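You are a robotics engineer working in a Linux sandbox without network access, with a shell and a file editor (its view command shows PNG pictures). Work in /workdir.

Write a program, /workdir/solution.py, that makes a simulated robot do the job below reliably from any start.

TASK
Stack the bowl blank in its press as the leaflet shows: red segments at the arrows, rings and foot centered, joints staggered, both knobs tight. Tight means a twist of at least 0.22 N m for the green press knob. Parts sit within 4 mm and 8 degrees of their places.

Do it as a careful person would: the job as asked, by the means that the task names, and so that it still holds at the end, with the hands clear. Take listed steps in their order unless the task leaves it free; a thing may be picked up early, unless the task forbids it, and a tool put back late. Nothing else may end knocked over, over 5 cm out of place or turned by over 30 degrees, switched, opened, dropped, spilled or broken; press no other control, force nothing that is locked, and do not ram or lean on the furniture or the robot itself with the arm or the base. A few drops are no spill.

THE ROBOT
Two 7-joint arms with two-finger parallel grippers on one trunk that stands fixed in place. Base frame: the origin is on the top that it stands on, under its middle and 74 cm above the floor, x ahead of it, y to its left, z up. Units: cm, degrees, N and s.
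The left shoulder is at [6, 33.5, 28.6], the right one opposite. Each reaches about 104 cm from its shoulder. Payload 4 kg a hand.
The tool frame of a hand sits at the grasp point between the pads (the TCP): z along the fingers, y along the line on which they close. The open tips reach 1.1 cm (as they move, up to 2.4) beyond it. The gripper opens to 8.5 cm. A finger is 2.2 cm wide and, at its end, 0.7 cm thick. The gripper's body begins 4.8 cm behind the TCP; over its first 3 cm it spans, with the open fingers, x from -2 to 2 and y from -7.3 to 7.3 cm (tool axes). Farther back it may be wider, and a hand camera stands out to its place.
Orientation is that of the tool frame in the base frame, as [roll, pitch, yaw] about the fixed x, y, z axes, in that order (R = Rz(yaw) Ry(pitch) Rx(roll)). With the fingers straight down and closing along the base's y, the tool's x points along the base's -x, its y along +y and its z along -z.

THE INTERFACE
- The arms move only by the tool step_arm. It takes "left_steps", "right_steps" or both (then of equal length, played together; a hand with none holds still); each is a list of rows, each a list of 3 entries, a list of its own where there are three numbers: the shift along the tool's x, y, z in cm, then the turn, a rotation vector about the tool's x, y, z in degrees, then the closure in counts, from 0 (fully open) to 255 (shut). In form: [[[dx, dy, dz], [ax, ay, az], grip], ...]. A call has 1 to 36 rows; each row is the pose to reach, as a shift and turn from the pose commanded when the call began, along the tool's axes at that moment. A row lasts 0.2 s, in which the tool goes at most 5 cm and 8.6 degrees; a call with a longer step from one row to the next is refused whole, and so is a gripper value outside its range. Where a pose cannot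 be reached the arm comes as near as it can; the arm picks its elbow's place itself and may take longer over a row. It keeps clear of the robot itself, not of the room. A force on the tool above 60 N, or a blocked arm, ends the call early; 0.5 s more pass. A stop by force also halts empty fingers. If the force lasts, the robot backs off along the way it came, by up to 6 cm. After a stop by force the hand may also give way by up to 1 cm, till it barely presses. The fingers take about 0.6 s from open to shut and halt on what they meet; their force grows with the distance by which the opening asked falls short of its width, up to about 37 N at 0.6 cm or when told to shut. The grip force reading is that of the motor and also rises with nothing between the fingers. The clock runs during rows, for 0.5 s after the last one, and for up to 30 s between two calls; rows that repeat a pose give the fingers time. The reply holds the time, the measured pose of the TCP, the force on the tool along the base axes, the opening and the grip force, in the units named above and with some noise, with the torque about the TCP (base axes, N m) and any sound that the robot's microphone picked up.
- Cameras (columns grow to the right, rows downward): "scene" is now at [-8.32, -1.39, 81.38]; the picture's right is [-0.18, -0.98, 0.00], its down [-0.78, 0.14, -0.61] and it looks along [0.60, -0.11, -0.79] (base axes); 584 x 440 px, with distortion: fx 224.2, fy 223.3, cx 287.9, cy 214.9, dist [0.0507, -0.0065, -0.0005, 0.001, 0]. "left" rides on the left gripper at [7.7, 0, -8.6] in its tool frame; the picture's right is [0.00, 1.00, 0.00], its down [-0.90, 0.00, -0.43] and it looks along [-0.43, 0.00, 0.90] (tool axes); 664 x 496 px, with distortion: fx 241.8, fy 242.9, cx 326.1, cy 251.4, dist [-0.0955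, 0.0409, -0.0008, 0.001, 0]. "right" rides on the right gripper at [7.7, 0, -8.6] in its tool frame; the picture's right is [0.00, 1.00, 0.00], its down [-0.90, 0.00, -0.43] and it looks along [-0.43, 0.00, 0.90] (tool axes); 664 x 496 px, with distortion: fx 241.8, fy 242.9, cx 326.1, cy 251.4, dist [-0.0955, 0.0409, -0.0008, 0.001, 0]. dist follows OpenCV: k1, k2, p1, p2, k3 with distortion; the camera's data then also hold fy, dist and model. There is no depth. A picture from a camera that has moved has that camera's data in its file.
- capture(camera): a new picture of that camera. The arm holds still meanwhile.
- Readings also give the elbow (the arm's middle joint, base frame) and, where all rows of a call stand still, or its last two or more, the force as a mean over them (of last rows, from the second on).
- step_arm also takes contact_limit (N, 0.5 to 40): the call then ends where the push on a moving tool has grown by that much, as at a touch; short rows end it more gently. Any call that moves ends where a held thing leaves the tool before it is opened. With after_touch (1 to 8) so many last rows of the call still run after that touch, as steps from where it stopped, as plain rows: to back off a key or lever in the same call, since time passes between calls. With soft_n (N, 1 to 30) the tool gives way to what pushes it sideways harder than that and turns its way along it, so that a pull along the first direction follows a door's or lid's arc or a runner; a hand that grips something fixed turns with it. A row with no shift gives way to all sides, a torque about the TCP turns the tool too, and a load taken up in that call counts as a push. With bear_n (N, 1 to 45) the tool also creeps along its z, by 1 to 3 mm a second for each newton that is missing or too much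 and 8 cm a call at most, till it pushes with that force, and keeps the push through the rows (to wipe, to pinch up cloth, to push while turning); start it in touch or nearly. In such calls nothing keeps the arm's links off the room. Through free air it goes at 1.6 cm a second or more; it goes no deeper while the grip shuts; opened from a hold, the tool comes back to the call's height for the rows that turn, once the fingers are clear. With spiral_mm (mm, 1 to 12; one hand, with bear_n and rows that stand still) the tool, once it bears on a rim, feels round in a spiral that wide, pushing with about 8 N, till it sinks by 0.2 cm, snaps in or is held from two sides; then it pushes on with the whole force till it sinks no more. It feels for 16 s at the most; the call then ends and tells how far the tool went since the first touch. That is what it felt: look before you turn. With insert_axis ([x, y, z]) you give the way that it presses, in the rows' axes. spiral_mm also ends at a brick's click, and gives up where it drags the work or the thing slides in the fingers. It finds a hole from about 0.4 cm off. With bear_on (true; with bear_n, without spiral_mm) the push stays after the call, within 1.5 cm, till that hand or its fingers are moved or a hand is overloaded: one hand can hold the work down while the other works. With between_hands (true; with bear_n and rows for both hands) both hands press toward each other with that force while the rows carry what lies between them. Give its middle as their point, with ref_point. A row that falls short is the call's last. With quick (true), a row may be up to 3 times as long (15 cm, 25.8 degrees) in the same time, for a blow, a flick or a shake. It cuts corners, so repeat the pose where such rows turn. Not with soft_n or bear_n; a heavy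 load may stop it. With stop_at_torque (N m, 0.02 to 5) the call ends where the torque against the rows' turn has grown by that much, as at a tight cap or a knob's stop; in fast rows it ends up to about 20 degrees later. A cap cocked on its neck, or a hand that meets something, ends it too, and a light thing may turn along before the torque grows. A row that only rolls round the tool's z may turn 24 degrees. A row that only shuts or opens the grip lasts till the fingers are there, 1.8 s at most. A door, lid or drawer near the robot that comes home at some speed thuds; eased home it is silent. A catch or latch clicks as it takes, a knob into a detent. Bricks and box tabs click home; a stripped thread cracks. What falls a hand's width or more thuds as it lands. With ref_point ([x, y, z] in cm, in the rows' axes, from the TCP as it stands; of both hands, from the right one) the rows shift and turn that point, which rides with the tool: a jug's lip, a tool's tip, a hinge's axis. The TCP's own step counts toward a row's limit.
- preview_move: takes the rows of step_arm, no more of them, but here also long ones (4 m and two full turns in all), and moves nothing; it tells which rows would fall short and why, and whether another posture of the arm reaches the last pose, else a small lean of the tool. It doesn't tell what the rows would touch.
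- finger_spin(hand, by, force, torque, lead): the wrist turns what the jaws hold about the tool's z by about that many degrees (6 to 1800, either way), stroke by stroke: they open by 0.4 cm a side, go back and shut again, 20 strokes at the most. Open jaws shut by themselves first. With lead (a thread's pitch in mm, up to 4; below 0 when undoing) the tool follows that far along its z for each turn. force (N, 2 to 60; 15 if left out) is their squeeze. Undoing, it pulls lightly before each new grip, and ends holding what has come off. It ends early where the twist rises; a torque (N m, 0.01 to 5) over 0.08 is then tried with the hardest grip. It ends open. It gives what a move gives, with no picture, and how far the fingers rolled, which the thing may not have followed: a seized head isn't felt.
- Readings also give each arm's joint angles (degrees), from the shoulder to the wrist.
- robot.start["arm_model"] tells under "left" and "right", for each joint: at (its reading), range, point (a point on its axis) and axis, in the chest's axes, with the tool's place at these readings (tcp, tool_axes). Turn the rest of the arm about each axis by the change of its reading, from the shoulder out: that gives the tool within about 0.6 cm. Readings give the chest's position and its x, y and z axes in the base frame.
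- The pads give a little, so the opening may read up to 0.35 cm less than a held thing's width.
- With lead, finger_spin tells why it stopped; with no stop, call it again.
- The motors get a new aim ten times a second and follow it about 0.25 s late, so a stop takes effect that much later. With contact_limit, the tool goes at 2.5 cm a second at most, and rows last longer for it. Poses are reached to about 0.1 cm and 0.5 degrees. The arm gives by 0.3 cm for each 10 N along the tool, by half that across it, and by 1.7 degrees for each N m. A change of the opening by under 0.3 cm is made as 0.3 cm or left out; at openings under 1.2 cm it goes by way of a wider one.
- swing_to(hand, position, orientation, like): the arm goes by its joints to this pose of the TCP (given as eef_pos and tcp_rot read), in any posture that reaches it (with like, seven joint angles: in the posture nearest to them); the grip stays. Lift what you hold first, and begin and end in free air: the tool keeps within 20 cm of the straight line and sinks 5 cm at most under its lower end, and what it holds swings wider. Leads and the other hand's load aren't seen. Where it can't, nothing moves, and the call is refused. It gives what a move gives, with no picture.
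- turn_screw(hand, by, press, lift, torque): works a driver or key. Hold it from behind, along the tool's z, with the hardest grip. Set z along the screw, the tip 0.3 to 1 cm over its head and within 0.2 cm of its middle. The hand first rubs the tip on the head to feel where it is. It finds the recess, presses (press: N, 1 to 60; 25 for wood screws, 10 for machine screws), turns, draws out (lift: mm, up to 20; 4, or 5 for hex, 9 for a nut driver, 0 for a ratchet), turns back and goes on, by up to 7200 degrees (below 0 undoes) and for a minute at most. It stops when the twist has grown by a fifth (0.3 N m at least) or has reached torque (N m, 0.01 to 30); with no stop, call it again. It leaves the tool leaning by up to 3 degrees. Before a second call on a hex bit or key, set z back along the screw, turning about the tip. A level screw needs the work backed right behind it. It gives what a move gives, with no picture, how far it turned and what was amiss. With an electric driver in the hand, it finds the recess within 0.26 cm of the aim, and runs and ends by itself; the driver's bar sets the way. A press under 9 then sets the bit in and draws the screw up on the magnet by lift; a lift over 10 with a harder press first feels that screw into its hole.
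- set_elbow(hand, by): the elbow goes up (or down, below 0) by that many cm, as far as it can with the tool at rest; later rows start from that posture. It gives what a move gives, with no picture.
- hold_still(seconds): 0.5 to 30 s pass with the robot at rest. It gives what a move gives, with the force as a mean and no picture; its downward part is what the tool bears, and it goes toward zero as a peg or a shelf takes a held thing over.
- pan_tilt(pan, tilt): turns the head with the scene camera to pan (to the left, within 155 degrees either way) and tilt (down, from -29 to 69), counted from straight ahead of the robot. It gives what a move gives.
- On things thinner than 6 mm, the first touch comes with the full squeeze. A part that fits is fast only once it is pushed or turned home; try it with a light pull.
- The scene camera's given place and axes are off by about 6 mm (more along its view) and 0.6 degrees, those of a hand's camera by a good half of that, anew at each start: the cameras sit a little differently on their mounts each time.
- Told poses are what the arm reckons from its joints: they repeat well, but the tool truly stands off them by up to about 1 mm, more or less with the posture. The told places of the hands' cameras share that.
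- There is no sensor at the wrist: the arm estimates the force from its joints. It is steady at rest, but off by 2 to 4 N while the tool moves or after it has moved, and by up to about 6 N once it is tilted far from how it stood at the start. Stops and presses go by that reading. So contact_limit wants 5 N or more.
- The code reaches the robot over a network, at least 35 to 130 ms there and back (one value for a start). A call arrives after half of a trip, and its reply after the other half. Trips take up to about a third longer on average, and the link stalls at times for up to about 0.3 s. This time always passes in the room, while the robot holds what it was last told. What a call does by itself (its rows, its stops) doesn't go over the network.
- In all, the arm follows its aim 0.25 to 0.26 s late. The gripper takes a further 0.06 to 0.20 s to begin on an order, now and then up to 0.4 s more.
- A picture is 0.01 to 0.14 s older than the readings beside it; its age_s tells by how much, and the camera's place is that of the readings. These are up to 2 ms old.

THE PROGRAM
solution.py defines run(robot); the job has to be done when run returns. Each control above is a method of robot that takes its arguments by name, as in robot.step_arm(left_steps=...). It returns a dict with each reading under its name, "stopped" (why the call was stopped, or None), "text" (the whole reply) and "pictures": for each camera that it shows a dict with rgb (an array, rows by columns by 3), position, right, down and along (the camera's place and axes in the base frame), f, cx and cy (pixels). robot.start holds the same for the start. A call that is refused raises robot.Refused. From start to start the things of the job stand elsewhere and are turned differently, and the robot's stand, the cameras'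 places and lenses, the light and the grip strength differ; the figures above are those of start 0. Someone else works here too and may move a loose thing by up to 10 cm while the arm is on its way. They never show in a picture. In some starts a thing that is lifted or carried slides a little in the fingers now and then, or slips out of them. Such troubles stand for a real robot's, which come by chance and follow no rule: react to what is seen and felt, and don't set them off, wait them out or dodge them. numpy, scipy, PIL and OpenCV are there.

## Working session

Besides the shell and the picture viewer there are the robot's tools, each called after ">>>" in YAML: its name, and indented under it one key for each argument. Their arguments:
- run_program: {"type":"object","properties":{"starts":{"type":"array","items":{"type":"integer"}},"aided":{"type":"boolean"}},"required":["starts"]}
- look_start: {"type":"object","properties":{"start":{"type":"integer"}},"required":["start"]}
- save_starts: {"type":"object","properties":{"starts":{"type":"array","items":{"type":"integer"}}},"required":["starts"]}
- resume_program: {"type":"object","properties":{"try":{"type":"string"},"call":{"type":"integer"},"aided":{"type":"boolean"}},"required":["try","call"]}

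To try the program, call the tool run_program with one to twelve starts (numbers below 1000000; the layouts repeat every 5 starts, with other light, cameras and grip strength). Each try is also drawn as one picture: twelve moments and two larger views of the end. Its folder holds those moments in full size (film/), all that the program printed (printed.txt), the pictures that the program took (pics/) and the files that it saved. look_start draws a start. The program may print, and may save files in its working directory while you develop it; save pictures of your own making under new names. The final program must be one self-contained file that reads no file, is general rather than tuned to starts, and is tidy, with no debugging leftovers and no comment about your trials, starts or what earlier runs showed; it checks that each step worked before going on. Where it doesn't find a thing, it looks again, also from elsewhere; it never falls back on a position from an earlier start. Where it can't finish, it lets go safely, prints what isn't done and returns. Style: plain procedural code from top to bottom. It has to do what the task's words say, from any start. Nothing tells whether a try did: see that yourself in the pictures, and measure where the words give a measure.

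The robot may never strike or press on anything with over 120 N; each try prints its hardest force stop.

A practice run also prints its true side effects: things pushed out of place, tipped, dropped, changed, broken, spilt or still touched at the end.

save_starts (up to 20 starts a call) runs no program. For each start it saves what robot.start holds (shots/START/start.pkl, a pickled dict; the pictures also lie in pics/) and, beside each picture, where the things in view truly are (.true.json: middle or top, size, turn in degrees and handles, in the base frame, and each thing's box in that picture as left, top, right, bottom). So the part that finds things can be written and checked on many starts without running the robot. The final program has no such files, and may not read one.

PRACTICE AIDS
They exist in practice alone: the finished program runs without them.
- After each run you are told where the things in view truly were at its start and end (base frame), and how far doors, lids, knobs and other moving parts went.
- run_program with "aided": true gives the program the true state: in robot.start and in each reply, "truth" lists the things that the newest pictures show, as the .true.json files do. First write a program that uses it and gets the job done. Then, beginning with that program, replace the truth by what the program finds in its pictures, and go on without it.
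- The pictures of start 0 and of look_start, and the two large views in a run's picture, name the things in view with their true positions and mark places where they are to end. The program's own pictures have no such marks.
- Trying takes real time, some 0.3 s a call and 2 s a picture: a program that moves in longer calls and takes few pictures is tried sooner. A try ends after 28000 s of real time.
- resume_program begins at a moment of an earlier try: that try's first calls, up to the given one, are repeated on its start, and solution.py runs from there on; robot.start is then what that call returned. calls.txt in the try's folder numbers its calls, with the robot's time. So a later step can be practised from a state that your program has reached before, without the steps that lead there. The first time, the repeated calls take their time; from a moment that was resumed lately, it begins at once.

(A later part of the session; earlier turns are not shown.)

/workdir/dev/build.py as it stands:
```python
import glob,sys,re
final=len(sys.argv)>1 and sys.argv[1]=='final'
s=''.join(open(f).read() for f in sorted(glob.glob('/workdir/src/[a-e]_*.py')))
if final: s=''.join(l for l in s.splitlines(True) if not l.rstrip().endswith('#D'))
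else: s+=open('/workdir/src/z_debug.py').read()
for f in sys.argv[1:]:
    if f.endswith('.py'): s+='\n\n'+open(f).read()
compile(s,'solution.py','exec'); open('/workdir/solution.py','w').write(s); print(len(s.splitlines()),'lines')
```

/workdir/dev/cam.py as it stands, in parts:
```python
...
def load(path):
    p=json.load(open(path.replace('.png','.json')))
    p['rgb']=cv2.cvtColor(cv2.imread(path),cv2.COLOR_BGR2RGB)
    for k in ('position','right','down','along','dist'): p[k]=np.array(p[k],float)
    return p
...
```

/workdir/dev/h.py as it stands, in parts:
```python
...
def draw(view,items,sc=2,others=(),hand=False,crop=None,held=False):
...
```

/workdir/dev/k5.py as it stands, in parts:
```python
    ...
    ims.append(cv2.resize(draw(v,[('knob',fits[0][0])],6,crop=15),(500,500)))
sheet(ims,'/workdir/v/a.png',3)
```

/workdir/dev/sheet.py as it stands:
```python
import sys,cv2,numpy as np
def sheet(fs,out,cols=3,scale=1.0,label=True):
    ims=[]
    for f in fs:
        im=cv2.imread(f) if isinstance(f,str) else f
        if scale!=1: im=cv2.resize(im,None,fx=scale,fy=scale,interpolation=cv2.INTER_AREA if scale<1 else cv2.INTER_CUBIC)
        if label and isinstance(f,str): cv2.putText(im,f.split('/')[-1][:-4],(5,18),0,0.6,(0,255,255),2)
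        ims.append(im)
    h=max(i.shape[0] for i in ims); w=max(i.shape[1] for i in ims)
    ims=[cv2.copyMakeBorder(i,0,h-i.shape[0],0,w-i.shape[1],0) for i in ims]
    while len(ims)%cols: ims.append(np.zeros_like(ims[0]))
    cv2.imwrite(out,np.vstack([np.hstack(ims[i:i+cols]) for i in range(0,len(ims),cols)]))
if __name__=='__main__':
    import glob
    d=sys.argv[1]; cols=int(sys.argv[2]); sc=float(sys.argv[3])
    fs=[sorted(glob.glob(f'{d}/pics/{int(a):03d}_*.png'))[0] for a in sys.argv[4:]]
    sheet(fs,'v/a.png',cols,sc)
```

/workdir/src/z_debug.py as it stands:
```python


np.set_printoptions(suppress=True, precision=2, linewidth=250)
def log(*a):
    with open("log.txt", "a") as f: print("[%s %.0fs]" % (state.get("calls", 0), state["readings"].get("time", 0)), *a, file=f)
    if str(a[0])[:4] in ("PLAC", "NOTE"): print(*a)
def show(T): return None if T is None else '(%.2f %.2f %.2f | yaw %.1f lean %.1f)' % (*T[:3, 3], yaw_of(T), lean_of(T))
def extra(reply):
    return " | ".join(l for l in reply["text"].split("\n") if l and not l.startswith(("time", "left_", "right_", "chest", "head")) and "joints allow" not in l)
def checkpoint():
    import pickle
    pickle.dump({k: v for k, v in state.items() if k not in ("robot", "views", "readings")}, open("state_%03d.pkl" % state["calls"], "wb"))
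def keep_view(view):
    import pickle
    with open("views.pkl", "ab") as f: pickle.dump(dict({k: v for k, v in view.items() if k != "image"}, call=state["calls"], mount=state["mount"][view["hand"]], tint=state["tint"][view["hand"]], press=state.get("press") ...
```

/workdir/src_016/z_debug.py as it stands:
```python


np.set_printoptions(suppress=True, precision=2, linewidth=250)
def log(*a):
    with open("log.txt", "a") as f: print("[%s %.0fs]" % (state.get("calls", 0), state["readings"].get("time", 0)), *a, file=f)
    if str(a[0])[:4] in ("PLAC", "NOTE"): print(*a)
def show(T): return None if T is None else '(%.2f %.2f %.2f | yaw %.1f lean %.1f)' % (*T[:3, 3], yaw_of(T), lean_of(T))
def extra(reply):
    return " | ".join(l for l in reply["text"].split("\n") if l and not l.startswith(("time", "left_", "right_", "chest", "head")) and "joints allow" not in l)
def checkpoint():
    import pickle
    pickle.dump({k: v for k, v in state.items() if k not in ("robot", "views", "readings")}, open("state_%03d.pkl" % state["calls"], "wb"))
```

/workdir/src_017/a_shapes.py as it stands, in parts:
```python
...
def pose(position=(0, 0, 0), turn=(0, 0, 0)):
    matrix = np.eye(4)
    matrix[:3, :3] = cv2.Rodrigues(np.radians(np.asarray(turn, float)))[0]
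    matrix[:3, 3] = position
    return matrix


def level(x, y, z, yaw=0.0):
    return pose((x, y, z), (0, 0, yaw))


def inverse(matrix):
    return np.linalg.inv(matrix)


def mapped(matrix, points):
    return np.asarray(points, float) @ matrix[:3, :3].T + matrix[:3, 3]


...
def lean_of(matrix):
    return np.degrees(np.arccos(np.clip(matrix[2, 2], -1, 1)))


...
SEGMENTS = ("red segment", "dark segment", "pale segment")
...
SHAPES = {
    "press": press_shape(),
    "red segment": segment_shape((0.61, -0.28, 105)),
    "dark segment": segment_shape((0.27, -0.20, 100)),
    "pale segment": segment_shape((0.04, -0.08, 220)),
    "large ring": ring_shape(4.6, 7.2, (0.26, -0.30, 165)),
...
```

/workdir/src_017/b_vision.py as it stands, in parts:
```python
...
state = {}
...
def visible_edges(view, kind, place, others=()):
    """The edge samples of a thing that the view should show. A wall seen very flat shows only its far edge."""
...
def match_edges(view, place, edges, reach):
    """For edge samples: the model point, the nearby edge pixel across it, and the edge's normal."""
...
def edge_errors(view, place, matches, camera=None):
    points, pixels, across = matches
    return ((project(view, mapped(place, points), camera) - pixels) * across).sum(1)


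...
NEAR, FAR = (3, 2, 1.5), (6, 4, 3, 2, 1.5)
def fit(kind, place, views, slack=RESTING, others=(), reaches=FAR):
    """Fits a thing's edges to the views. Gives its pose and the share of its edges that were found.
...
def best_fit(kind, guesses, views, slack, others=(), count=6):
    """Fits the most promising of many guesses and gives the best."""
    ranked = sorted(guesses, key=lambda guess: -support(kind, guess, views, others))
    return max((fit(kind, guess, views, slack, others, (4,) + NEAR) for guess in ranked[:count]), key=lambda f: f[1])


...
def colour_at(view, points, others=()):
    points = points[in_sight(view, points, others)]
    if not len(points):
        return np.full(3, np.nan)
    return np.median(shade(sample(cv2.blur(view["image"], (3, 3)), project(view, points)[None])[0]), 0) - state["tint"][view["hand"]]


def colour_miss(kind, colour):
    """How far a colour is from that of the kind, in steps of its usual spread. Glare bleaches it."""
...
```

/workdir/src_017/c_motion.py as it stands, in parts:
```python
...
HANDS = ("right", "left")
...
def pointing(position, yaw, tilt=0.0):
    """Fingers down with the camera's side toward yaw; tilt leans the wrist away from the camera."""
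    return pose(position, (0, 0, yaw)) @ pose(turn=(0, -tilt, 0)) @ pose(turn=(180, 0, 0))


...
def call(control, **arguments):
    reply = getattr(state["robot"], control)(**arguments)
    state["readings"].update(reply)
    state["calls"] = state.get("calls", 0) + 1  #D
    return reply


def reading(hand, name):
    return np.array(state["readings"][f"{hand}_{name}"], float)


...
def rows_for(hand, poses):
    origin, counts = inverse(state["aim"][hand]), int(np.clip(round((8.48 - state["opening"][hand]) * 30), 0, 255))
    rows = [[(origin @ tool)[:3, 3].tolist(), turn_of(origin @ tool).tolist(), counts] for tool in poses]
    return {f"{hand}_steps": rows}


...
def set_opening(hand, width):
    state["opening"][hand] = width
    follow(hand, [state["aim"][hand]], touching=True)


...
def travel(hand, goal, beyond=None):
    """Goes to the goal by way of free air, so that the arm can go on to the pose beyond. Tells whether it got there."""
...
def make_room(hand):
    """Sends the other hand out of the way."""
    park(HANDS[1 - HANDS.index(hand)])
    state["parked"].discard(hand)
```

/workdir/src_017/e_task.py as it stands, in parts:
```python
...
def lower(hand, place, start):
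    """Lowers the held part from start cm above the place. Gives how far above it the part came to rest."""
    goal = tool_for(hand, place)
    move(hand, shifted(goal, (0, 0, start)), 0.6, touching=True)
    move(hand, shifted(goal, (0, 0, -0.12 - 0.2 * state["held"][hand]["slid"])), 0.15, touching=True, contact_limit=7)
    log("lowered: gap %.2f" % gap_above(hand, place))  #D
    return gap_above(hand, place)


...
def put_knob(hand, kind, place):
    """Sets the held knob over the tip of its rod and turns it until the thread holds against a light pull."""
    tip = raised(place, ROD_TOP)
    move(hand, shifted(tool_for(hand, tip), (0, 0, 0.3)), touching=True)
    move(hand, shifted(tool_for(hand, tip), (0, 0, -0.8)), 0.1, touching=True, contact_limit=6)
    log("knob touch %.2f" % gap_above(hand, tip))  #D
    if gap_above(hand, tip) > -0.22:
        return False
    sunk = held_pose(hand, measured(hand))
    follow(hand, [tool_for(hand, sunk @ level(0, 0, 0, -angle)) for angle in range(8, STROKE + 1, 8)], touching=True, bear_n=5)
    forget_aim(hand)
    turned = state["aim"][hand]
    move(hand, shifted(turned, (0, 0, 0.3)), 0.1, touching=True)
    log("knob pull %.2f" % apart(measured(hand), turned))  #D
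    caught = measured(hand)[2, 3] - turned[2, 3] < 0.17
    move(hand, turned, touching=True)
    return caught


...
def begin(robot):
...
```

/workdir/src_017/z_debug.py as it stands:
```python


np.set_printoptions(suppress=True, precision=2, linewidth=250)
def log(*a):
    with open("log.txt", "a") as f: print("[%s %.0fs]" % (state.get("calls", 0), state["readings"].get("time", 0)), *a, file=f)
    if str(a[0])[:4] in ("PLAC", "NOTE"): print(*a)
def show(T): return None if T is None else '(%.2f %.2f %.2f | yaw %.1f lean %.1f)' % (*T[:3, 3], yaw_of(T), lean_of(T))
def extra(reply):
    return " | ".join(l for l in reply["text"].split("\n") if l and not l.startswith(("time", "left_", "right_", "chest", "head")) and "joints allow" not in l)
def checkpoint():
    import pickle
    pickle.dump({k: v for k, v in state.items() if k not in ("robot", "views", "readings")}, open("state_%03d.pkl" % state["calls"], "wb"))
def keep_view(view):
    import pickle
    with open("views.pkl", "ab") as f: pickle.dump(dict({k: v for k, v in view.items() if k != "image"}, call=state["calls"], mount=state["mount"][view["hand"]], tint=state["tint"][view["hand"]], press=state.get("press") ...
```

```bash
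cd /workdir; grep -n "pick \|floors\|NOTE not there\|PLAN" runs/017_start9/log.txt | tail -42 | head -30 | cut -c1-150; grep -h "pick \|floors" runs/017_start9/log.txt | grep -A1 -B1 "dark" | cut -c1-150 | head; cat > dev/views.py <<'E'
from h import *
import h
def views(run):
    d=f'/workdir/runs/{run}'; out=[]
    pics=sorted(glob.glob(d+'/pics/*.png')); pics=[p for p in pics if not os.path.basename(p).startswith('000')]
    with open(d+'/views.pkl','rb') as f:
        while True:
            try: out.append(pickle.load(f))
            except EOFError: break
    for v,p in zip(out,pics): v['file']=p
    assert len(out)==len(pics),(len(out),len(pics))
    return {v['call']:v for v in out}
def use(v):
    v=dict(v); v['image']=cv2.imread(v['file'])[...,::-1].astype(np.float32)
    state.setdefault('mount',{})[v['hand']]=v['mount']; state.setdefault('tint',{})[v['hand']]=v['tint']
    state['press']=v['press']; state['stack']=v['stack']; state['held']=v['held']; state['loose']=[dict(kind=k,pose=p,balked=set()) for k,p in v['loose']]
    return v
E
ls runs/017_start9/pics | head -5
```

```text
305:[167 324s] pick dark segment (18.45 -21.02 0.90 | yaw 139.3 lean 0.0) 0.98 moved [ 0.09 -0.05 -0.  ]
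327:[180 342s] PLAN dark segment (32.49 -16.20 0.90 | yaw 138.8 lean 0.0) seat -150 ('left', 90, 0) cost 1.7 route 0.5 1
331:[182 347s]   floors 0.41 [0.53 0.5  0.64 0.61]
332:[182 347s] pick dark segment (32.12 -16.47 2.10 | yaw 138.7 lean 0.1) 0.64 moved [-0.37 -0.27  1.2 ]
333:[182 347s] NOTE not there dark segment (32.49 -16.20 0.90 | yaw 138.8 lean 0.0)
342:[188 352s] PLAN dark segment (33.06 -16.30 0.90 | yaw 141.8 lean 0.0) seat -150 ('left', 90, 0) cost 1.7 route 0.5 1
346:[190 359s] pick dark segment (33.01 -16.34 0.90 | yaw 142.2 lean 0.1) 1.00 moved [-0.05 -0.04 -0.  ]
368:[203 375s] PLAN dark segment (27.68 -30.32 0.90 | yaw 131.5 lean 0.0) seat 90 ('left', 90, 30) cost 1.0 route 2.5 1
373:[206 386s] pick dark segment (27.79 -30.24 0.90 | yaw 131.3 lean 0.0) 1.00 moved [ 0.11  0.08 -0.  ]
441:[240 432s] PLAN pale segment (23.09 -35.08 0.90 | yaw -42.2 lean 0.0) seat 180 ('right', -90, 40) cost 14.1 route 7.4 5
445:[242 440s] pick pale segment (23.05 -34.95 0.90 | yaw -42.3 lean 0.0) 1.00 moved [-0.04  0.13  0.  ]
446:[242 440s] NOTE not there pale segment (23.09 -35.08 0.90 | yaw -42.2 lean 0.0)
472:[258 486s] PLAN pale segment (23.03 -35.00 0.90 | yaw -42.4 lean 0.0) seat 180 ('right', -90, 40) cost 13.4 route 6.7 5
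476:[260 494s] pick pale segment (23.03 -34.93 0.91 | yaw -42.5 lean 0.0) 1.00 moved [-0.    0.07  0.01]
510:[278 523s] PLAN pale segment (37.22 -20.89 0.90 | yaw 138.4 lean 0.0) seat -0 ('right', 90, 40) cost 8.6 route 4.0 8
515:[281 546s] pick pale segment (37.22 -20.70 0.91 | yaw 138.5 lean 0.0) 1.00 moved [0.   0.19 0.01]
569:[311 605s] PLAN pale segment (13.72 -25.71 0.90 | yaw -49.1 lean 0.0) seat 60 ('right', -90, 30) cost 23.9 route 12.5 12
575:[315 616s] pick pale segment (13.65 -25.61 0.91 | yaw -49.0 lean 0.0) 1.00 moved [-0.07  0.1   0.01]
576:[315 616s] NOTE not there pale segment (13.72 -25.71 0.90 | yaw -49.1 lean 0.0)
619:[339 668s] PLAN pale segment (13.71 -25.64 0.90 | yaw -48.6 lean 0.0) seat 60 ('right', -90, 40) cost 24.4 route 11.9 14
623:[341 677s] pick pale segment (13.65 -25.58 0.91 | yaw -48.8 lean 0.0) 1.00 moved [-0.05  0.07  0.01]
624:[341 677s] NOTE not there pale segment (13.71 -25.64 0.90 | yaw -48.6 lean 0.0)
667:[365 727s] PLAN pale segment (13.64 -25.64 0.90 | yaw -48.5 lean 0.0) seat 60 ('right', -90, 40) cost 24.5 route 11.9 13
671:[367 735s] pick pale segment (13.65 -25.61 0.91 | yaw -48.6 lean 0.0) 1.00 moved [0.01 0.03 0.01]
672:[367 735s] NOTE not there pale segment (13.64 -25.64 0.90 | yaw -48.5 lean 0.0)
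716:[391 782s] PLAN pale segment (13.64 -25.64 0.90 | yaw -48.3 lean 0.0) seat 60 ('right', -90, 40) cost 24.4 route 11.8 14
720:[393 791s] pick pale segment (13.68 -25.60 0.91 | yaw -48.6 lean 0.0) 1.00 moved [0.05 0.05 0.01]
721:[393 791s] NOTE not there pale segment (13.64 -25.64 0.90 | yaw -48.3 lean 0.0)
763:[417 837s] PLAN pale segment (13.66 -25.67 0.90 | yaw -49.0 lean 0.0) seat 60 ('right', -90, 40) cost 24.5 route 12.0 13
767:[419 845s] pick pale segment (13.65 -25.59 0.91 | yaw -48.8 lean 0.0) 1.00 moved [-0.01  0.07  0.01]
[152 302s] pick red segment (29.36 -14.11 0.90 | yaw 135.4 lean 0.0) 1.00 moved [ 0.01 -0.05 -0.  ]
[167 324s] pick dark segment (18.45 -21.02 0.90 | yaw 139.3 lean 0.0) 0.98 moved [ 0.09 -0.05 -0.  ]
[182 347s]   floors 0.41 [0.53 0.5  0.64 0.61]
[182 347s] pick dark segment (32.12 -16.47 2.10 | yaw 138.7 lean 0.1) 0.64 moved [-0.37 -0.27  1.2 ]
[190 359s] pick dark segment (33.01 -16.34 0.90 | yaw 142.2 lean 0.1) 1.00 moved [-0.05 -0.04 -0.  ]
[206 386s] pick dark segment (27.79 -30.24 0.90 | yaw 131.3 lean 0.0) 1.00 moved [ 0.11  0.08 -0.  ]
[242 440s] pick pale segment (23.05 -34.95 0.90 | yaw -42.3 lean 0.0) 1.00 moved [-0.04  0.13  0.  ]
000_left.json
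000_left.png
000_right.json
000_right.png
000_scene.json
```

```bash
cd /workdir/dev; cat > t5.py <<'E'
from views import *
import re
ims=[]
for run in sorted(glob.glob('/workdir/runs/017_*')):
    run=os.path.basename(run); VV=views(run); out=[]
    for m in re.finditer(r'\[(\d+) \d+s\] pick ([a-z ]+) \(([-\d.]+) ([-\d.]+) ([-\d.]+) \| yaw ([-\d.]+).*?\) ([\d.]+)',open(f'/workdir/runs/{run}/log.txt').read()):
        if float(m[7])<0.8 or m[2] not in SEGMENTS: continue
        v=use(VV[int(m[1])]); P=level(*map(float,m.group(3,4,5,6))); k=m[2]
        c=colour_at(v,mapped(P,SHAPES[k]['face'])); miss=[colour_miss(r,c) for r in SEGMENTS]
        out.append((k,c,miss,v['hand']))
        if run=='017_start9' and int(m[1]) in (242,260,315,206): ims.append(cv2.resize(v['image'][...,::-1],None,fx=.8,fy=.8))
    print(run)
    for k in SEGMENTS:
        A=[o for o in out if o[0]==k]
        if A: print('  ',k,' '.join('%s%.1f[%d]'%(o[3][0],o[2][SEGMENTS.index(k)],np.exp(o[1][2])) for o in A),'| least rival %.1f'%min(min(x for j,x in enumerate(o[2]) if j!=SEGMENTS.index(k)) for o in A))
cv2.imwrite('/workdir/v/a.png',np.vstack([np.hstack(ims[:2]),np.hstack(ims[2:4])]))
E
python3 t5.py
```

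```text
017_start10
   red segment l1.0[93] l1.5[82] l1.4[92] | least rival 6.6
   dark segment l1.2[79] l0.9[80] | least rival 3.3
   pale segment r1.3[188] r0.8[215] r1.4[195] l0.9[189] l1.0[193] l1.0[196] | least rival 2.5
017_start11
   red segment l1.0[93] l1.6[85] l1.6[84] | least rival 6.6
   dark segment l1.1[76] l1.0[79] l1.5[67] | least rival 3.6
   pale segment r0.8[225] r0.8[228] r1.2[202] r0.7[208] r1.1[218] r0.8[210] r0.9[230] l1.0[201] l1.7[165] l1.0[187] | least rival 2.3
017_start12
   red segment l1.5[91] l0.4[104] l2.1[77] | least rival 5.9
   dark segment l0.4[95] l0.8[85] l1.4[72] | least rival 3.4
   pale segment r0.8[208] r1.1[193] l0.6[212] l1.5[182] l1.6[187] l1.7[173] l1.2[202] l0.8[207] | least rival 2.4
017_start13
   red segment l0.8[119] l0.8[112] l1.7[97] | least rival 6.1
   dark segment l0.3[98] l0.8[87] l1.0[85] | least rival 3.3
   pale segment r0.9[253] r1.1[207] l0.7[219] l1.8[193] l0.9[243] l0.9[215] | least rival 2.6
017_start14
   red segment l1.2[91] l1.2[103] l1.6[93] | least rival 6.8
   dark segment l0.6[88] l0.7[89] l1.0[80] | least rival 3.4
017_start17
   red segment l1.6[91] l0.7[104] l1.7[87] l0.6[105] l0.7[104] l0.8[113] l0.8[95] l0.6[103] | least rival 6.2
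017_start8
   red segment l0.8[100] l1.2[92] l1.4[88] | least rival 6.4
   dark segment l0.8[89] l0.7[84] l1.1[77] | least rival 3.3
   pale segment r1.4[215] r1.3[192] r1.9[173] l1.8[184] l1.5[195] l1.2[211] | least rival 2.3
017_start9
   red segment l0.8[100] l1.5[86] l0.9[103] l0.9[100] l0.9[104] l0.9[105] l1.0[96] l0.9[102] l1.1[94] | least rival 5.7
   dark segment l2.0[89] l2.0[83] l2.3[76] | least rival 2.5
   pale segment r2.3[182] r2.1[193] r1.8[190] r2.4[176] r2.7[160] r2.7[170] r2.7[170] r2.5[187] r2.6[172] r3.3[157] r2.6[174] | least rival 1.9[ WARN:0@2.869] global loadsave.cpp:1063 imwrite_ Unsupported depth image for selected encoder is fallbacked to CV_8U.
```

View /workdir/v/a.png

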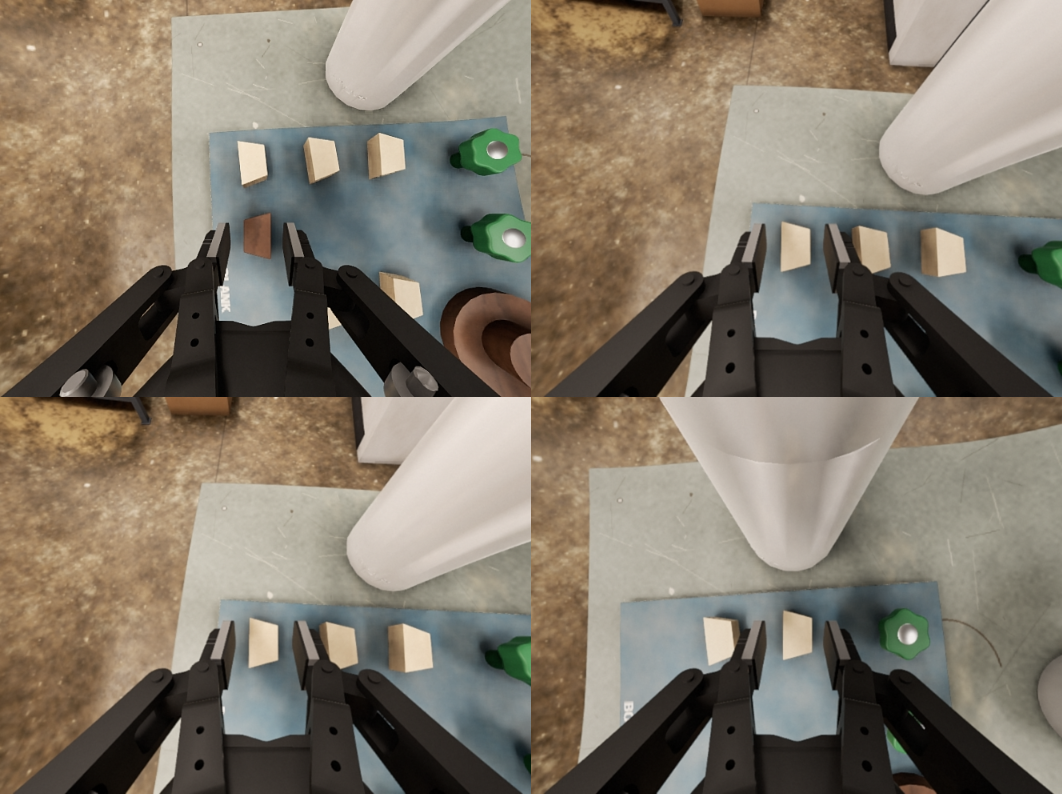

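```bash
cd /workdir/dev; cat > t6.py <<'E'
from views import *
import re
for run in sorted(glob.glob('/workdir/runs/017_*')):
    run=os.path.basename(run); VV=views(run); calls=sorted(VV)
    first=[c for c in calls if len(VV[c]['loose'])>=12][0]
    parts=[(k,p) for k,p in VV[first]['loose'] if k in SEGMENTS]
    vs=[]
    res={k:[] for k in SEGMENTS}
    for k,p in parts:
        C=[]
        for c in calls[:8]:
            v=dict(VV[c]); v['mount']=VV[first]['mount'] if v['hand']==VV[first]['hand'] else [VV[x]['mount'] for x in calls[4:] if VV[x]['hand']==v['hand']][-1]
            v['tint']=[VV[x]['tint'] for x in calls if VV[x]['hand']==v['hand'] and x>=calls[8]][:1] or [np.zeros(3)]; v['tint']=v['tint'][0]
            v=use(v); col=colour_at(v,mapped(p,SHAPES[k]['face']),[('press',VV[first]['press'])])
            if np.isfinite(col).all() and v['tint'].any(): C.append(col)
        if C:
            C=np.array(C); res[k].append((np.median(C,0),[np.sqrt((colour_miss(r,C)**2).mean()) for r in SEGMENTS],len(C)))
    print(run)
    for j,k in enumerate(SEGMENTS):
        M=np.array([r[0] for r in res[k]]); Q=np.array([r[1] for r in res[k]])
        print('   %-13s n%d R %.2f..%.2f B %.2f..%.2f G %d..%d  own %.1f..%.1f  margin %.1f'%(k,len(M),M[:,0].min(),M[:,0].max(),M[:,1].min(),M[:,1].max(),np.exp(M[:,2].min()),np.exp(M[:,2].max()),Q[:,j].min(),Q[:,j].max(),(np.delete(Q,j,1).min(1)-Q[:,j]).min()))
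E
python3 t6.py
```

```text
017_start10
   red segment   n2 R 0.58..0.58 B -0.27..-0.26 G 115..118  own 0.4..0.5  margin 4.6
   dark segment  n3 R 0.25..0.29 B -0.21..-0.16 G 101..106  own 0.4..0.8  margin 2.8
   pale segment  n4 R 0.03..0.05 B -0.11..-0.07 G 202..235  own 0.3..0.9  margin 1.8
017_start11
   red segment   n3 R 0.50..0.60 B -0.29..-0.22 G 117..134  own 0.5..0.8  margin 3.6
   dark segment  n3 R 0.20..0.27 B -0.19..-0.13 G 101..126  own 0.3..1.0  margin 2.8
   pale segment  n5 R 0.04..0.05 B -0.08..-0.07 G 227..237  own 0.2..0.3  margin 2.7
017_start12
   red segment   n3 R 0.46..0.62 B -0.29..-0.18 G 114..137  own 0.5..1.1  margin 2.8
   dark segment  n2 R 0.18..0.25 B -0.16..-0.10 G 114..136  own 0.6..1.4  margin 2.2
   pale segment  n4 R 0.03..0.04 B -0.08..-0.07 G 225..240  own 0.2..0.5  margin 2.6
017_start13
   red segment   n3 R 0.43..0.61 B -0.26..-0.16 G 119..151  own 0.8..1.5  margin 2.1
   dark segment  n3 R 0.12..0.21 B -0.15..-0.08 G 111..152  own 0.9..1.9  margin 0.5
   pale segment  n5 R -0.00..0.00 B -0.07..-0.04 G 237..267  own 0.8..1.1  margin 2.5
017_start14
   red segment   n3 R 0.44..0.59 B -0.28..-0.19 G 118..149  own 0.7..1.3  margin 2.5
   dark segment  n1 R 0.24..0.24 B -0.17..-0.17 G 123..123  own 0.6..0.6  margin 2.9
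   pale segment  n3 R 0.04..0.05 B -0.10..-0.09 G 227..240  own 0.4..0.5  margin 2.5
017_start17
   red segment   n3 R 0.40..0.60 B -0.26..-0.17 G 116..155  own 0.6..1.6  margin 1.8
   dark segment  n3 R 0.12..0.20 B -0.15..-0.11 G 122..154  own 1.0..1.9  margin 0.3
   pale segment  n6 R 0.00..0.04 B -0.12..-0.09 G 237..258  own 0.7..1.1  margin 2.3
017_start8
   red segment   n3 R 0.53..0.62 B -0.32..-0.25 G 104..122  own 0.5..1.1  margin 4.1
   dark segment  n3 R 0.22..0.28 B -0.20..-0.15 G 85..117  own 0.3..0.8  margin 2.8
   pale segment  n5 R 0.05..0.07 B -0.15..-0.10 G 185..228  own 0.5..1.6  margin 0.8
017_start9
   red segment   n3 R 0.46..0.54 B -0.37..-0.29 G 119..129  own 1.1..1.1  margin 2.8
   dark segment  n3 R 0.27..0.34 B -0.27..-0.22 G 96..121  own 1.0..1.6  margin 1.1
   pale segment  n3 R 0.05..0.08 B -0.11..-0.09 G 202..209  own 0.6..1.3  margin 1.2
```

```bash
cd /workdir/dev; cat > t7.py <<'E'
from views import *
import re
ims=[]
for run in sorted(glob.glob('/workdir/runs/017_*')):
    run=os.path.basename(run); VV=views(run)
    for m in re.finditer(r'\[(\d+) \d+s\] NOTE slid ([a-z ]+) ([\d.]+) (.*)',open(f'/workdir/runs/{run}/log.txt').read()):
        v=use(VV[int(m[1])]); held=v['held'][v['hand']]; k=m[2]; tool=v['tool']
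        P,s0=fit(k,tool@held['pose'],[v],np.array([0.1,0.1,0.02,0.3,0.3,0.7]),reaches=NEAR)
        closing=np.abs(inverse(held['pose'])[:3,1])>0.7
        out=[]
        for turn in (-10,-5,0,5,10):
            slack=np.r_[np.where(closing,0.1,0.4),np.where(closing,0.3,0.5)]
            G=[tool@pose((x,0,z),(0,turn,0))@held['pose'] for x in np.arange(-0.9,1,0.3) for z in np.arange(-0.3,0.7,0.3)]
            Q,s=best_fit(k,G,[v],slack,count=3); d=(inverse(tool@held['pose'])@Q)[:3,3]
            e=visible_edges(v,k,Q); er=edge_errors(v,Q,match_edges(v,Q,e,1.5))
            out.append('%.2f/%.2f[%.2f %.2f]'%(s,np.sqrt(np.minimum(er**2,1).mean()),d[1],d[2]))
        print(run[4:],m[1],k[:6],'tilt %.0f'%(180-lean_of(tool)),'%.2f'%s0,m[4][-20:],' '.join(out))
        if (run[9:],int(m[1])) in [(a,b) for a in ('11','9','13') for b in range(130,230)] and len(ims)<3 and run not in [i[0] for i in ims]:
            ims.append((run,cv2.resize(draw(v,[(k,P)],sc=5,crop=22),(420,500))))
cv2.imwrite('/workdir/v/a.png',np.hstack([i[1] for i in ims]))
E
python3 t7.py
```

```text
start10 130 dark s tilt 30 0.29  [-0.03  2.83 -0.06] 0.88/0.17[-0.76 0.09] 0.88/0.15[-0.60 -0.02] 0.93/0.10[-0.40 0.17] 0.86/0.44[-0.23 0.26] 0.79/0.23[-0.36 -0.53]
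start10 290 large  tilt 10 0.59  [-0.14 -0.23  0.31] 0.39/0.66[-0.27 0.31] 0.55/0.66[0.00 0.28] 0.99/0.34[0.03 0.25] 0.48/0.64[0.19 0.00] 0.44/0.60[-0.15 0.28]
start10 305 small  tilt 10 0.75  [ 0.07 -1.05 -0.18] 0.50/0.67[0.21 0.27] 0.64/0.65[0.10 0.16] 0.98/0.44[-0.06 0.23] 0.60/0.68[-0.22 0.31] 0.53/0.71[-0.07 0.39]
start10 353 knob tilt 0 0.76  [ 0.2   1.94 -0.24] 0.58/0.62[0.03 -0.66] 0.71/0.52[0.00 -0.33] 0.88/0.50[-0.03 0.15] 0.84/0.67[-0.03 0.42] 0.59/0.65[-0.02 0.07]
start10 446 knob tilt 0 0.71  [-0.15  1.43  0.03] 0.57/0.64[0.05 -0.90] 0.78/0.54[-0.01 -0.19] 0.88/0.43[-0.03 0.21] 0.88/0.58[-0.04 0.43] 0.63/0.68[-0.03 -1.17]
start11 142 pale s tilt 40 0.83  [-0.05  9.13  0.1 ] 0.74/0.59[-0.65 -1.07] 0.59/0.55[-0.49 0.13] 0.98/0.21[-0.01 0.21] 0.98/0.22[0.16 0.20] 1.00/0.24[0.32 0.28]
start11 199 pale s tilt 40 0.83  [-0.04  9.29  0.07] 0.86/0.35[-0.24 -0.02] 0.98/0.12[-0.19 0.32] 0.98/0.11[-0.02 0.20] 0.98/0.08[0.15 0.18] 1.00/0.11[0.31 0.24]
start11 249 pale s tilt 40 0.83 07] [0.01 9.26 0.04] 0.76/0.35[0.38 0.51] 0.93/0.25[0.15 0.08] 0.98/0.19[0.02 0.13] 0.93/0.20[-0.16 0.11] 0.98/0.24[-0.33 0.12]
start11 313 pale s tilt 40 0.83  [-0.03  9.13 -0.03] 0.86/0.59[-0.41 -0.20] 0.54/0.47[-1.18 -0.40] 0.98/0.10[-0.00 0.16] 0.98/0.08[0.17 0.15] 0.98/0.09[0.33 0.20]
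start11 507 large  tilt 10 0.47  [-0.02 -0.27 -0.19] 0.49/0.61[0.26 0.34] 0.65/0.58[-0.01 0.36] 1.00/0.30[-0.06 0.22] 0.59/0.60[-0.21 0.01] 0.50/0.60[0.16 0.29]
start11 524 small  tilt 10 0.85  [-0.04  0.21 -0.02] 0.58/0.65[-0.07 0.06] 0.79/0.56[-0.01 0.09] 1.00/0.24[-0.00 0.09] 0.78/0.57[-0.18 0.10] 0.65/0.56[-0.43 -0.15]
start11 567 bar tilt 25 0.51  [-0.01  4.62 -0.03] 0.37/0.67[-0.02 0.84] 0.56/0.59[-0.05 0.72] 0.76/0.55[-0.02 0.69] 1.00/0.28[-0.01 -0.02] 0.74/0.63[-0.04 -0.67]
start12 134 dark s tilt 30 0.83  [-0.02 -0.68  0.05] 0.98/0.19[-0.31 0.18] 0.98/0.22[-0.16 0.07] 0.98/0.21[0.02 0.14] 0.76/0.49[0.13 0.04] 0.94/0.45[0.40 0.48]
start13 38 red se tilt 0 0.47  [-0.01 -0.49 -0.02] 0.84/0.32[0.23 0.11] 0.90/0.36[0.59 -0.31] 0.97/0.28[0.12 0.08] 0.68/0.46[0.05 -0.31] 0.71/0.63[-0.19 -0.34]
start13 160 pale s tilt 40 0.83  [ 0.03 10.56 -0.02] 0.68/0.57[0.32 0.17] 0.93/0.36[0.16 0.25] 0.93/0.35[-0.02 0.16] 0.93/0.32[-0.19 0.11] 0.98/0.38[-0.36 0.12]
start14 74 red se tilt 20 0.87  [-0.01 -0.16 -0.07] 1.00/0.30[-0.04 0.71] 0.91/0.28[-0.07 0.47] 1.00/0.13[-0.05 0.17] 0.69/0.28[-0.04 -0.04] 0.74/0.44[-0.83 0.26]
start9 213 dark s tilt 30 0.83  [ 0.03 -9.66  0.05] 0.98/0.16[-0.32 0.16] 0.98/0.26[-0.16 0.05] 0.98/0.27[0.01 0.08] 1.00/0.42[0.12 -0.02] 0.97/0.29[0.41 0.54]
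```

View /workdir/v/a.png

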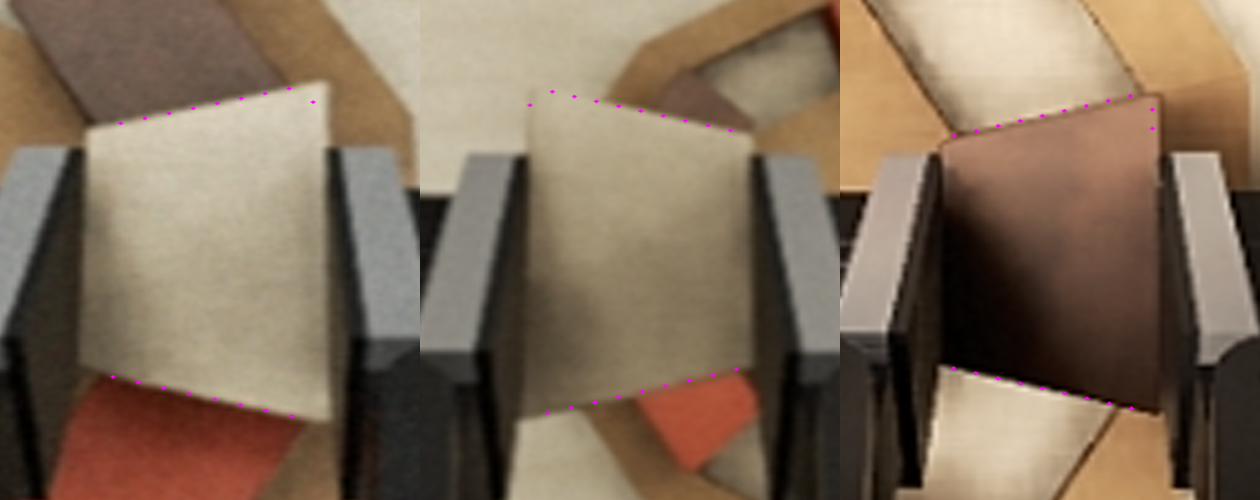

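```bash
cd /workdir; for n in 10 11 13 14; do echo == $n; grep -h "NOTE slid\|lowered\|knob touch\|calibrated" runs/017_start$n/log.txt | sed -e 's/^\[[0-9]* [0-9]*s\] //; s/lowered: gap//; s/NOTE slid/\nS/; s/knob touch/kt/; s/calibrated \([a-z]*\) (.*) [0-9.]*/\1/' | tr '\n' ' ' | sed 's/ S /\n S /g' | cut -c1-260; echo; done; grep -h "PLACED" runs/017_start1[013]/log.txt | awk '{print $(NF-3)}' | tr '\n' ' '
```

```text
== 10
left [ 0.12  0.2  -0.29] [0.01 0.44 0.08] right [ 0.41 -0.32 -0.51] [0.19 0.32 0.33]  -0.13  -0.12  0.31  -0.10  -0.01  -0.08 
 S dark segment 1.00 [-0.7  -0.07  0.01] [-0.03  2.83 -0.06]  -0.32  0.04  0.59  0.04  -0.04  -0.07  -0.05  0.41  -0.06 
 S large ring 0.98 [ 0.05  0.01 -0.25] [-0.14 -0.23  0.31]  0.09 
 S small ring 0.97 [ 0.11 -0.03 -0.19] [ 0.07 -1.05 -0.18]  0.05  0.03  0.01 
 S knob 0.95 [ 0.11  0.04 -0.28] [ 0.2   1.94 -0.24] kt -0.28 
 S knob 0.89 [ 0.09  0.02 -0.29] [-0.15  1.43  0.03] kt -0.29 

== 11
left [-0.    0.66 -0.39] [-0.08  0.24 -0.16] right [0.61 0.52 0.81] [0.2  0.31 0.11]  -0.05  0.01  -0.07  0.42  -0.05  -0.09  -0.10 
 S pale segment 0.98 [-0.15  0.02 -0.17] [-0.05  9.13  0.1 ]  0.33  0.33  0.37  0.34 
 S pale segment 0.98 [-0.17  0.02 -0.16] [-0.04  9.29  0.07]  0.39  0.30  0.35  0.35 
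 S pale segment 0.98 [-0.23  0.04 -0.07] [0.01 9.26 0.04]  0.36  0.34  0.89  0.35  0.34 
 S pale segment 0.98 [-0.17 -0.04 -0.12] [-0.03  9.13 -0.03]  0.37  0.84  0.36  0.37  -0.01  -0.01  0.00  -0.07  -0.05  -0.03 
 S large ring 1.00 [ 0.09  0.03 -0.19] [-0.02 -0.27 -0.19]  0.10 
 S small ring 1.00 [ 0.01 -0.07 -0.09] [-0.04  0.21 -0.02]  0.09  0.03 
 S bar 1.00 [-0.2   0.02 -0.07] [-0.01  4.62 -0.03]  0.05 kt 0.00 kt -0.48 kt 0.03 kt -0.46 

== 13
left [-0.07 -0.08 -0.16] [0.07 0.28 0.03] right [ 0.   -0.26  0.17] [ 0.15 -0.02  0.05] 
 S red segment 0.97 [-0.13  0.03 -0.03] [-0.01 -0.49 -0.02]  -0.08  -0.03  0.42  -0.01  -0.07  -0.02  -0.02  -0.02 
 S pale segment 0.98 [-0.27  0.01 -0.03] [ 0.03 10.56 -0.02]  0.29  0.02  0.04  -0.05  0.03  0.06  0.07  0.09  0.07 kt -0.45 kt -0.01 kt -0.50 

== 14
left [-0.17 -0.15  0.13] [-0.01 -0.49 -0.07] right [ 0.07  0.15 -0.03] [-0.13  0.04  0.13]  -0.11 
 S red segment 1.00 [ 0.11 -0.05 -0.15] [-0.01 -0.16 -0.07]  0.53  0.01  0.07  0.01  -0.11 

-0.03 -0.02 -0.02 0.04 -0.02 -0.06 0.08 0.12 0.05 0.03 -0.01 0.09 0.15 0.17 -0.26 0.08 -0.01 -0.01 -0.02 0.05 0.03 0.06 0.09 0.07 0.13 -0.01 0.03 0.06 0.07 0.06 0.09 0. -0.03 -0.04 0.02 0.06 0.02 0.07 0.11 0.04 0.05 0.05 0.04 0.01 0.06 0.07 -0.1 -0. 
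```

```bash
cd /workdir; cat > /tmp/exp1.py <<'E'
def run(robot):
    import re, pickle
    begin(robot)
    make_room("left")
    print(reading("right", "joint angles"))
    out = []
    for hand in ("left", "right"):
        make_room(hand)
        for width in (3.6,):
            set_opening(hand, width)
        for h in (-150, -100, -50, 0, 50, 100, 150):
            for tilt in (0, 25, 45):
                if not travel(hand, pointing((36, -10, 28), h, tilt)): continue
                for ang in (20, 55, 90):
                    d = np.array([np.cos(np.radians(ang)), np.sin(np.radians(ang)), 0])
                    for z in (22, 4):
                        far = pointing(np.array([6, -33.5, z]) + 26 * d, h, tilt); near = pointing(np.array([6, -33.5, z]) + 2 * d, h, tilt)
                        text = call("preview_move", **rows_for(hand, [far, near]))["text"]
                        m = re.search(r"\(row (\d+): (.*?); short by ([\d.]+) cm and ([\d.]+)", text)
                        out.append((hand, h, tilt, ang, z, m.groups() if m else text[:100]))
    pickle.dump(out, open("prev.pkl", "wb"))
    print(len(out))
E
python3 dev/build.py /tmp/exp1.py
```

```text
1477 lines
```

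>>> run_program:
  starts: [0]

```text
start 0: the program ran to its end; ended at 173 s after 306 calls; force stops 0; side effects: none; picture: runs/018_start0/film.png
truly, at the start (base frame, cm): bowl press middle [41.1, 3.7, 7.1], turned 48.0 degrees; red segment middle [23.1, -25.6, 2.0], turned 135.0 degrees; pale segment middle [23.0, -35.0, 2.0], turned -42.0 degrees; dark segment middle [18.4, -20.9, 2.0], turned 139.0 degrees; pale segment middle [37.2, -20.8, 2.0], turned 138.0 degrees; red segment middle [27.9, -11.5, 2.0], turned 136.0 degrees; pale segment middle [27.8, -20.9, 2.0], turned -47.0 degrees; dark segment middle [27.7, -30.3, 2.0], turned 131.0 degrees; pale segment middle [13.6, -25.7, 2.0], turned -49.0 degrees; red segment middle [32.5, -25.5, 2.0], turned -47.0 degrees; pale segment middle [23.1, -16.2, 2.0], turned -44.0 degrees; dark segment middle [32.5, -16.1, 2.0], turned 138.0 degrees; pale segment middle [18.3, -30.3, 2.0], turned -41.0 degrees; large glued ring middle [67.0, 13.2, 1.8], turned 42.0 degrees; small glued ring middle [56.3, 25.3, 1.8], turned 52.0 degrees; bowl foot middle [20.2, -6.7, 2.3], turned 45.0 degrees
truly, at the end (base frame, cm): bowl press middle [41.1, 3.7, 7.1], turned 48.0 degrees; red segment middle [23.1, -25.6, 2.0], turned 135.0 degrees; pale segment middle [23.0, -35.0, 2.0], turned -42.0 degrees; dark segment middle [18.4, -20.9, 2.0], turned 139.0 degrees; pale segment middle [37.2, -20.8, 2.0], turned 138.0 degrees; red segment middle [27.9, -11.5, 2.0], turned 136.0 degrees; pale segment middle [27.8, -20.9, 2.0], turned -47.0 degrees; dark segment middle [27.7, -30.3, 2.0], turned 131.0 degrees; pale segment middle [13.6, -25.7, 2.0], turned -49.0 degrees; red segment middle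 [32.5, -25.5, 2.0], turned -47.0 degrees; pale segment middle [23.1, -16.2, 2.0], turned -44.0 degrees; dark segment middle [32.5, -16.1, 2.0], turned 138.0 degrees; pale segment middle [18.3, -30.3, 2.0], turned -41.0 degrees; large glued ring middle [67.0, 13.2, 1.8], turned 42.0 degrees; small glued ring middle [56.3, 25.3, 1.8], turned 52.0 degrees; bowl foot middle [20.2, -6.7, 2.3], turned 45.0 degrees
[-22.1  21.7 -10.   73.7   3.8  85.   -2.8]
NOTE travel short left cost 247.2 left hand out of reach, approached as far as the arm can: row 14 (row 14: joint 6, 7 at its end (1 is at the shoulder); short by 0.1 cm and 6.0 degrees)
NOTE travel short left cost 246.8 left hand out of reach, approached as far as the arm can: row 1 (row 1: joint 6, 7 at its end (1 is at the shoulder); short by 0.1 cm and 7.0 degrees)
NOTE travel short left cost 246.8 left hand out of reach, approached as far as the arm can: row 1 (row 1: joint 6, 7 at its end (1 is at the shoulder); short by 0.2 cm and 7.0 degrees)
NOTE travel short left cost 331.6 left hand out of reach, approached as far as the arm can: row 13 (row 13: joint 6, 7 at its end (1 is at the shoulder); short by 0.1 cm and 8.0 degrees)
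NOTE travel short left cost 354.7 left hand out of reach, approached as far as the arm can: row 1 (row 1: joint 6, 7 at its end (1 is at the shoulder); short by 0.1 cm and 8.0 degrees)
NOTE travel short left cost 325.5 left hand out of reach, approached as far as the arm can: row 1 (row 1: joint 6, 7 at its end (1 is at the shoulder); short by 0.1 cm and 8.0 degrees)
NOTE travel short left cost 132.0 left hand out of reach, approached as far as the arm can: row 3 (row 3: joint 6, 7 at its end (1 is at the shoulder); short by 2.0 cm and 0.0 degrees)
240
```

```bash
cd /workdir/dev; cat > t8.py <<'E'
from h import *
out=pickle.load(open('/workdir/runs/018_start0/prev.pkl','rb'))
import collections
print(collections.Counter((o[0],o[5][0],o[5][1][:34]) if isinstance(o[5],tuple) else o[5][:60] for o in out).most_common(12))
D=[]
for hand,h,tilt,ang,z,m in out:
    if isinstance(m,tuple) and m[0]=='2' and 'meet' in m[1]:
        d=np.array([np.cos(np.radians(ang)),np.sin(np.radians(ang)),0]); T=pointing(np.array([6,-33.5,z])+(2+float(m[2]))*d,h,tilt)
        D.append((hand,h,tilt,ang,z,2+float(m[2]),T))
pickle.dump(D,open('/tmp/D.pkl','wb'))
for hand in HANDS:
  for z in (22,4):
    print(hand,z)
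    for tilt in (0,25,45):
        print('  ',tilt,' | '.join('%d: '%h+' '.join('%.1f'%x[5] for x in D if x[:3]==(hand,h,tilt) and x[4]==z) for h in (-150,-100,-50,0,50,100,150)))
E
python3 t8.py
```

```text
[(('left', '2', 'the arm would meet the other arm'), 62), (('right', '2', "the arm would meet the robot's bod"), 58), (('left', '2', "the arm would meet the robot's bod"), 34), (('right', '2', 'joint 4 at its end (1 is at the sh'), 34), (('right', '1', 'joint 4 at its end (1 is at the sh'), 20), (('left', '1', "the arm would meet the robot's bod"), 8), (('right', '1', "the arm would meet the robot's bod"), 8), (('right', '2', 'joint 4, 7 at its end (1 is at the'), 6), (('left', '1', 'the arm would meet the other arm'), 5), (('left', '1', 'joint 6 at its end (1 is at the sh'), 4), (('left', '1', 'joint 4 at its end (1 is at the sh'), 1)]
right 22
   0 -150: 14.0 17.6 16.3 | -100: 11.3 14.0 16.4 | -50: 12.8 12.4 11.5 | 0: 10.4 11.6 12.8 | 50: 10.4 11.2 11.6 | 100: 12.1 11.4 12.2 | 150: 10.7 13.3 11.6
   25 -150: 8.7 13.4 12.8 | -100: 10.4 10.4 13.4 | -50: 12.8 10.4 9.5 | 0: 14.5 12.2 | 50:  | 100: 13.0 | 150: 8.9 12.2 15.1
   45 -150: 8.3 8.7 9.5 | -100: 10.0 8.6 8.0 | -50: 12.8 9.8 | 0: 14.5 10.9 | 50:  | 100: 12.2 | 150: 9.2 11.3 15.5
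right 4
   0 -150:  | -100:  | -50:  | 0:  | 50:  | 100:  | 150: 
   25 -150:  | -100:  | -50:  | 0:  | 50:  | 100:  | 150: 
   45 -150: 7.6 8.2 8.9 | -100: 9.4 8.6 | -50: 13.9 | 0:  | 50:  | 100:  | 150: 9.4 10.9
left 22
   0 -150: 15.0 15.4 13.4 | -100: 13.0 14.6 16.1 | -50: 13.1 14.0 12.8 | 0: 13.1 12.2 13.9 | 50: 13.1 12.5 11.4 | 100: 13.1 11.8 12.5 | 150: 12.7 14.0 12.6
   25 -150: 9.5 10.4 10.6 | -100: 10.4 10.1 10.4 | -50: 14.1 12.2 9.8 | 0: 16.2 15.0 13.1 | 50: 17.0 14.3 | 100: 20.5 17.2 | 150: 12.6 15.1
   45 -150: 8.4 9.1 9.8 | -100: 9.5 9.3 8.7 | -50: 14.3 12.8 | 0: 20.0 16.4 | 50: 25.8 18.1 | 100:  | 150: 
left 4
   0 -150: 15.6 14.2 12.2 | -100: 11.9 14.5 15.4 | -50: 12.5 12.6 14.0 | 0: 11.4 11.5 12.4 | 50: 11.2 11.5 10.6 | 100: 12.7 11.4 11.0 | 150: 13.2 12.6
   25 -150: 10.4 10.3 9.7 | -100: 9.6 10.2 | -50: 13.4 12.5 | 0: 23.5 13.7 | 50: 19.9 23.6 16.9 | 100: 14.6 24.1 | 150: 9.1 11.8 13.6
   45 -150: 8.3 8.9 9.2 | -100: 9.3 8.9 | -50: 13.5 9.9 | 0: 14.6 | 50:  | 100:  | 150: 
```

```bash
cd /workdir/dev; cat > t9.py <<'E'
from h import *
from scipy.optimize import least_squares
D=pickle.load(open('/tmp/D.pkl','rb'))
def gaps(T,p):
    pts=[(0,0,0),(0,p[0],-6),(0,-p[0],-6),(p[1],0,-11),(0,0,-18),(0,0,-31)]; r=np.array([p[2],p[3],p[3],p[4],p[5],p[6]])
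    P=mapped(T,pts)
    return np.linalg.norm(P[:,:2]-(6,-33.0),axis=1)-r
p0=np.array([5,8,6,8,8,10,10.])
f=lambda p:[gaps(d[6],p).min() for d in D]
r=least_squares(f,p0,loss='soft_l1',f_scale=0.5); print(r.x); e=np.array(f(r.x)); print(np.percentile(e,[0,5,25,50,75,95,100]))
for d,x in zip(D,e):
    if abs(x)>1.6: print(d[:6],round(x,1),gaps(d[6],r.x).argmin())
E
python3 t9.py
```

```text
[ 3.16  7.94  8.3   9.48  7.65 11.2   3.89]
[-2.42 -1.17 -0.43 -0.06  0.54  2.77  5.13]
('left', -50, 45, 55, 22, 12.8) 1.9 1
('left', 0, 0, 20, 22, 13.1) 1.7 4
('left', 0, 25, 20, 22, 16.2) -2.1 4
('left', 0, 25, 20, 4, 23.5) 5.1 4
('left', 0, 45, 20, 22, 20.0) -2.4 4
('left', 50, 0, 20, 22, 13.1) 1.7 4
('left', 50, 25, 20, 4, 19.9) 2.6 4
('left', 50, 25, 55, 22, 17.0) -2.2 4
('left', 50, 25, 55, 4, 23.6) 4.4 4
('left', 50, 25, 90, 22, 14.3) -1.8 4
('left', 100, 25, 55, 22, 20.5) 4.6 4
('left', 100, 25, 90, 22, 17.2) -1.9 4
('left', 100, 25, 90, 4, 24.1) 5.0 4
('right', -150, 0, 55, 22, 17.6) 2.8 3
('right', -150, 0, 90, 22, 16.3) 3.7 2
('right', -150, 25, 55, 22, 13.4) 3.1 3
('right', -150, 25, 90, 22, 12.8) 2.0 2
('right', -100, 25, 90, 22, 13.4) 2.8 3
('right', -50, 45, 55, 4, 13.9) 3.0 1
```

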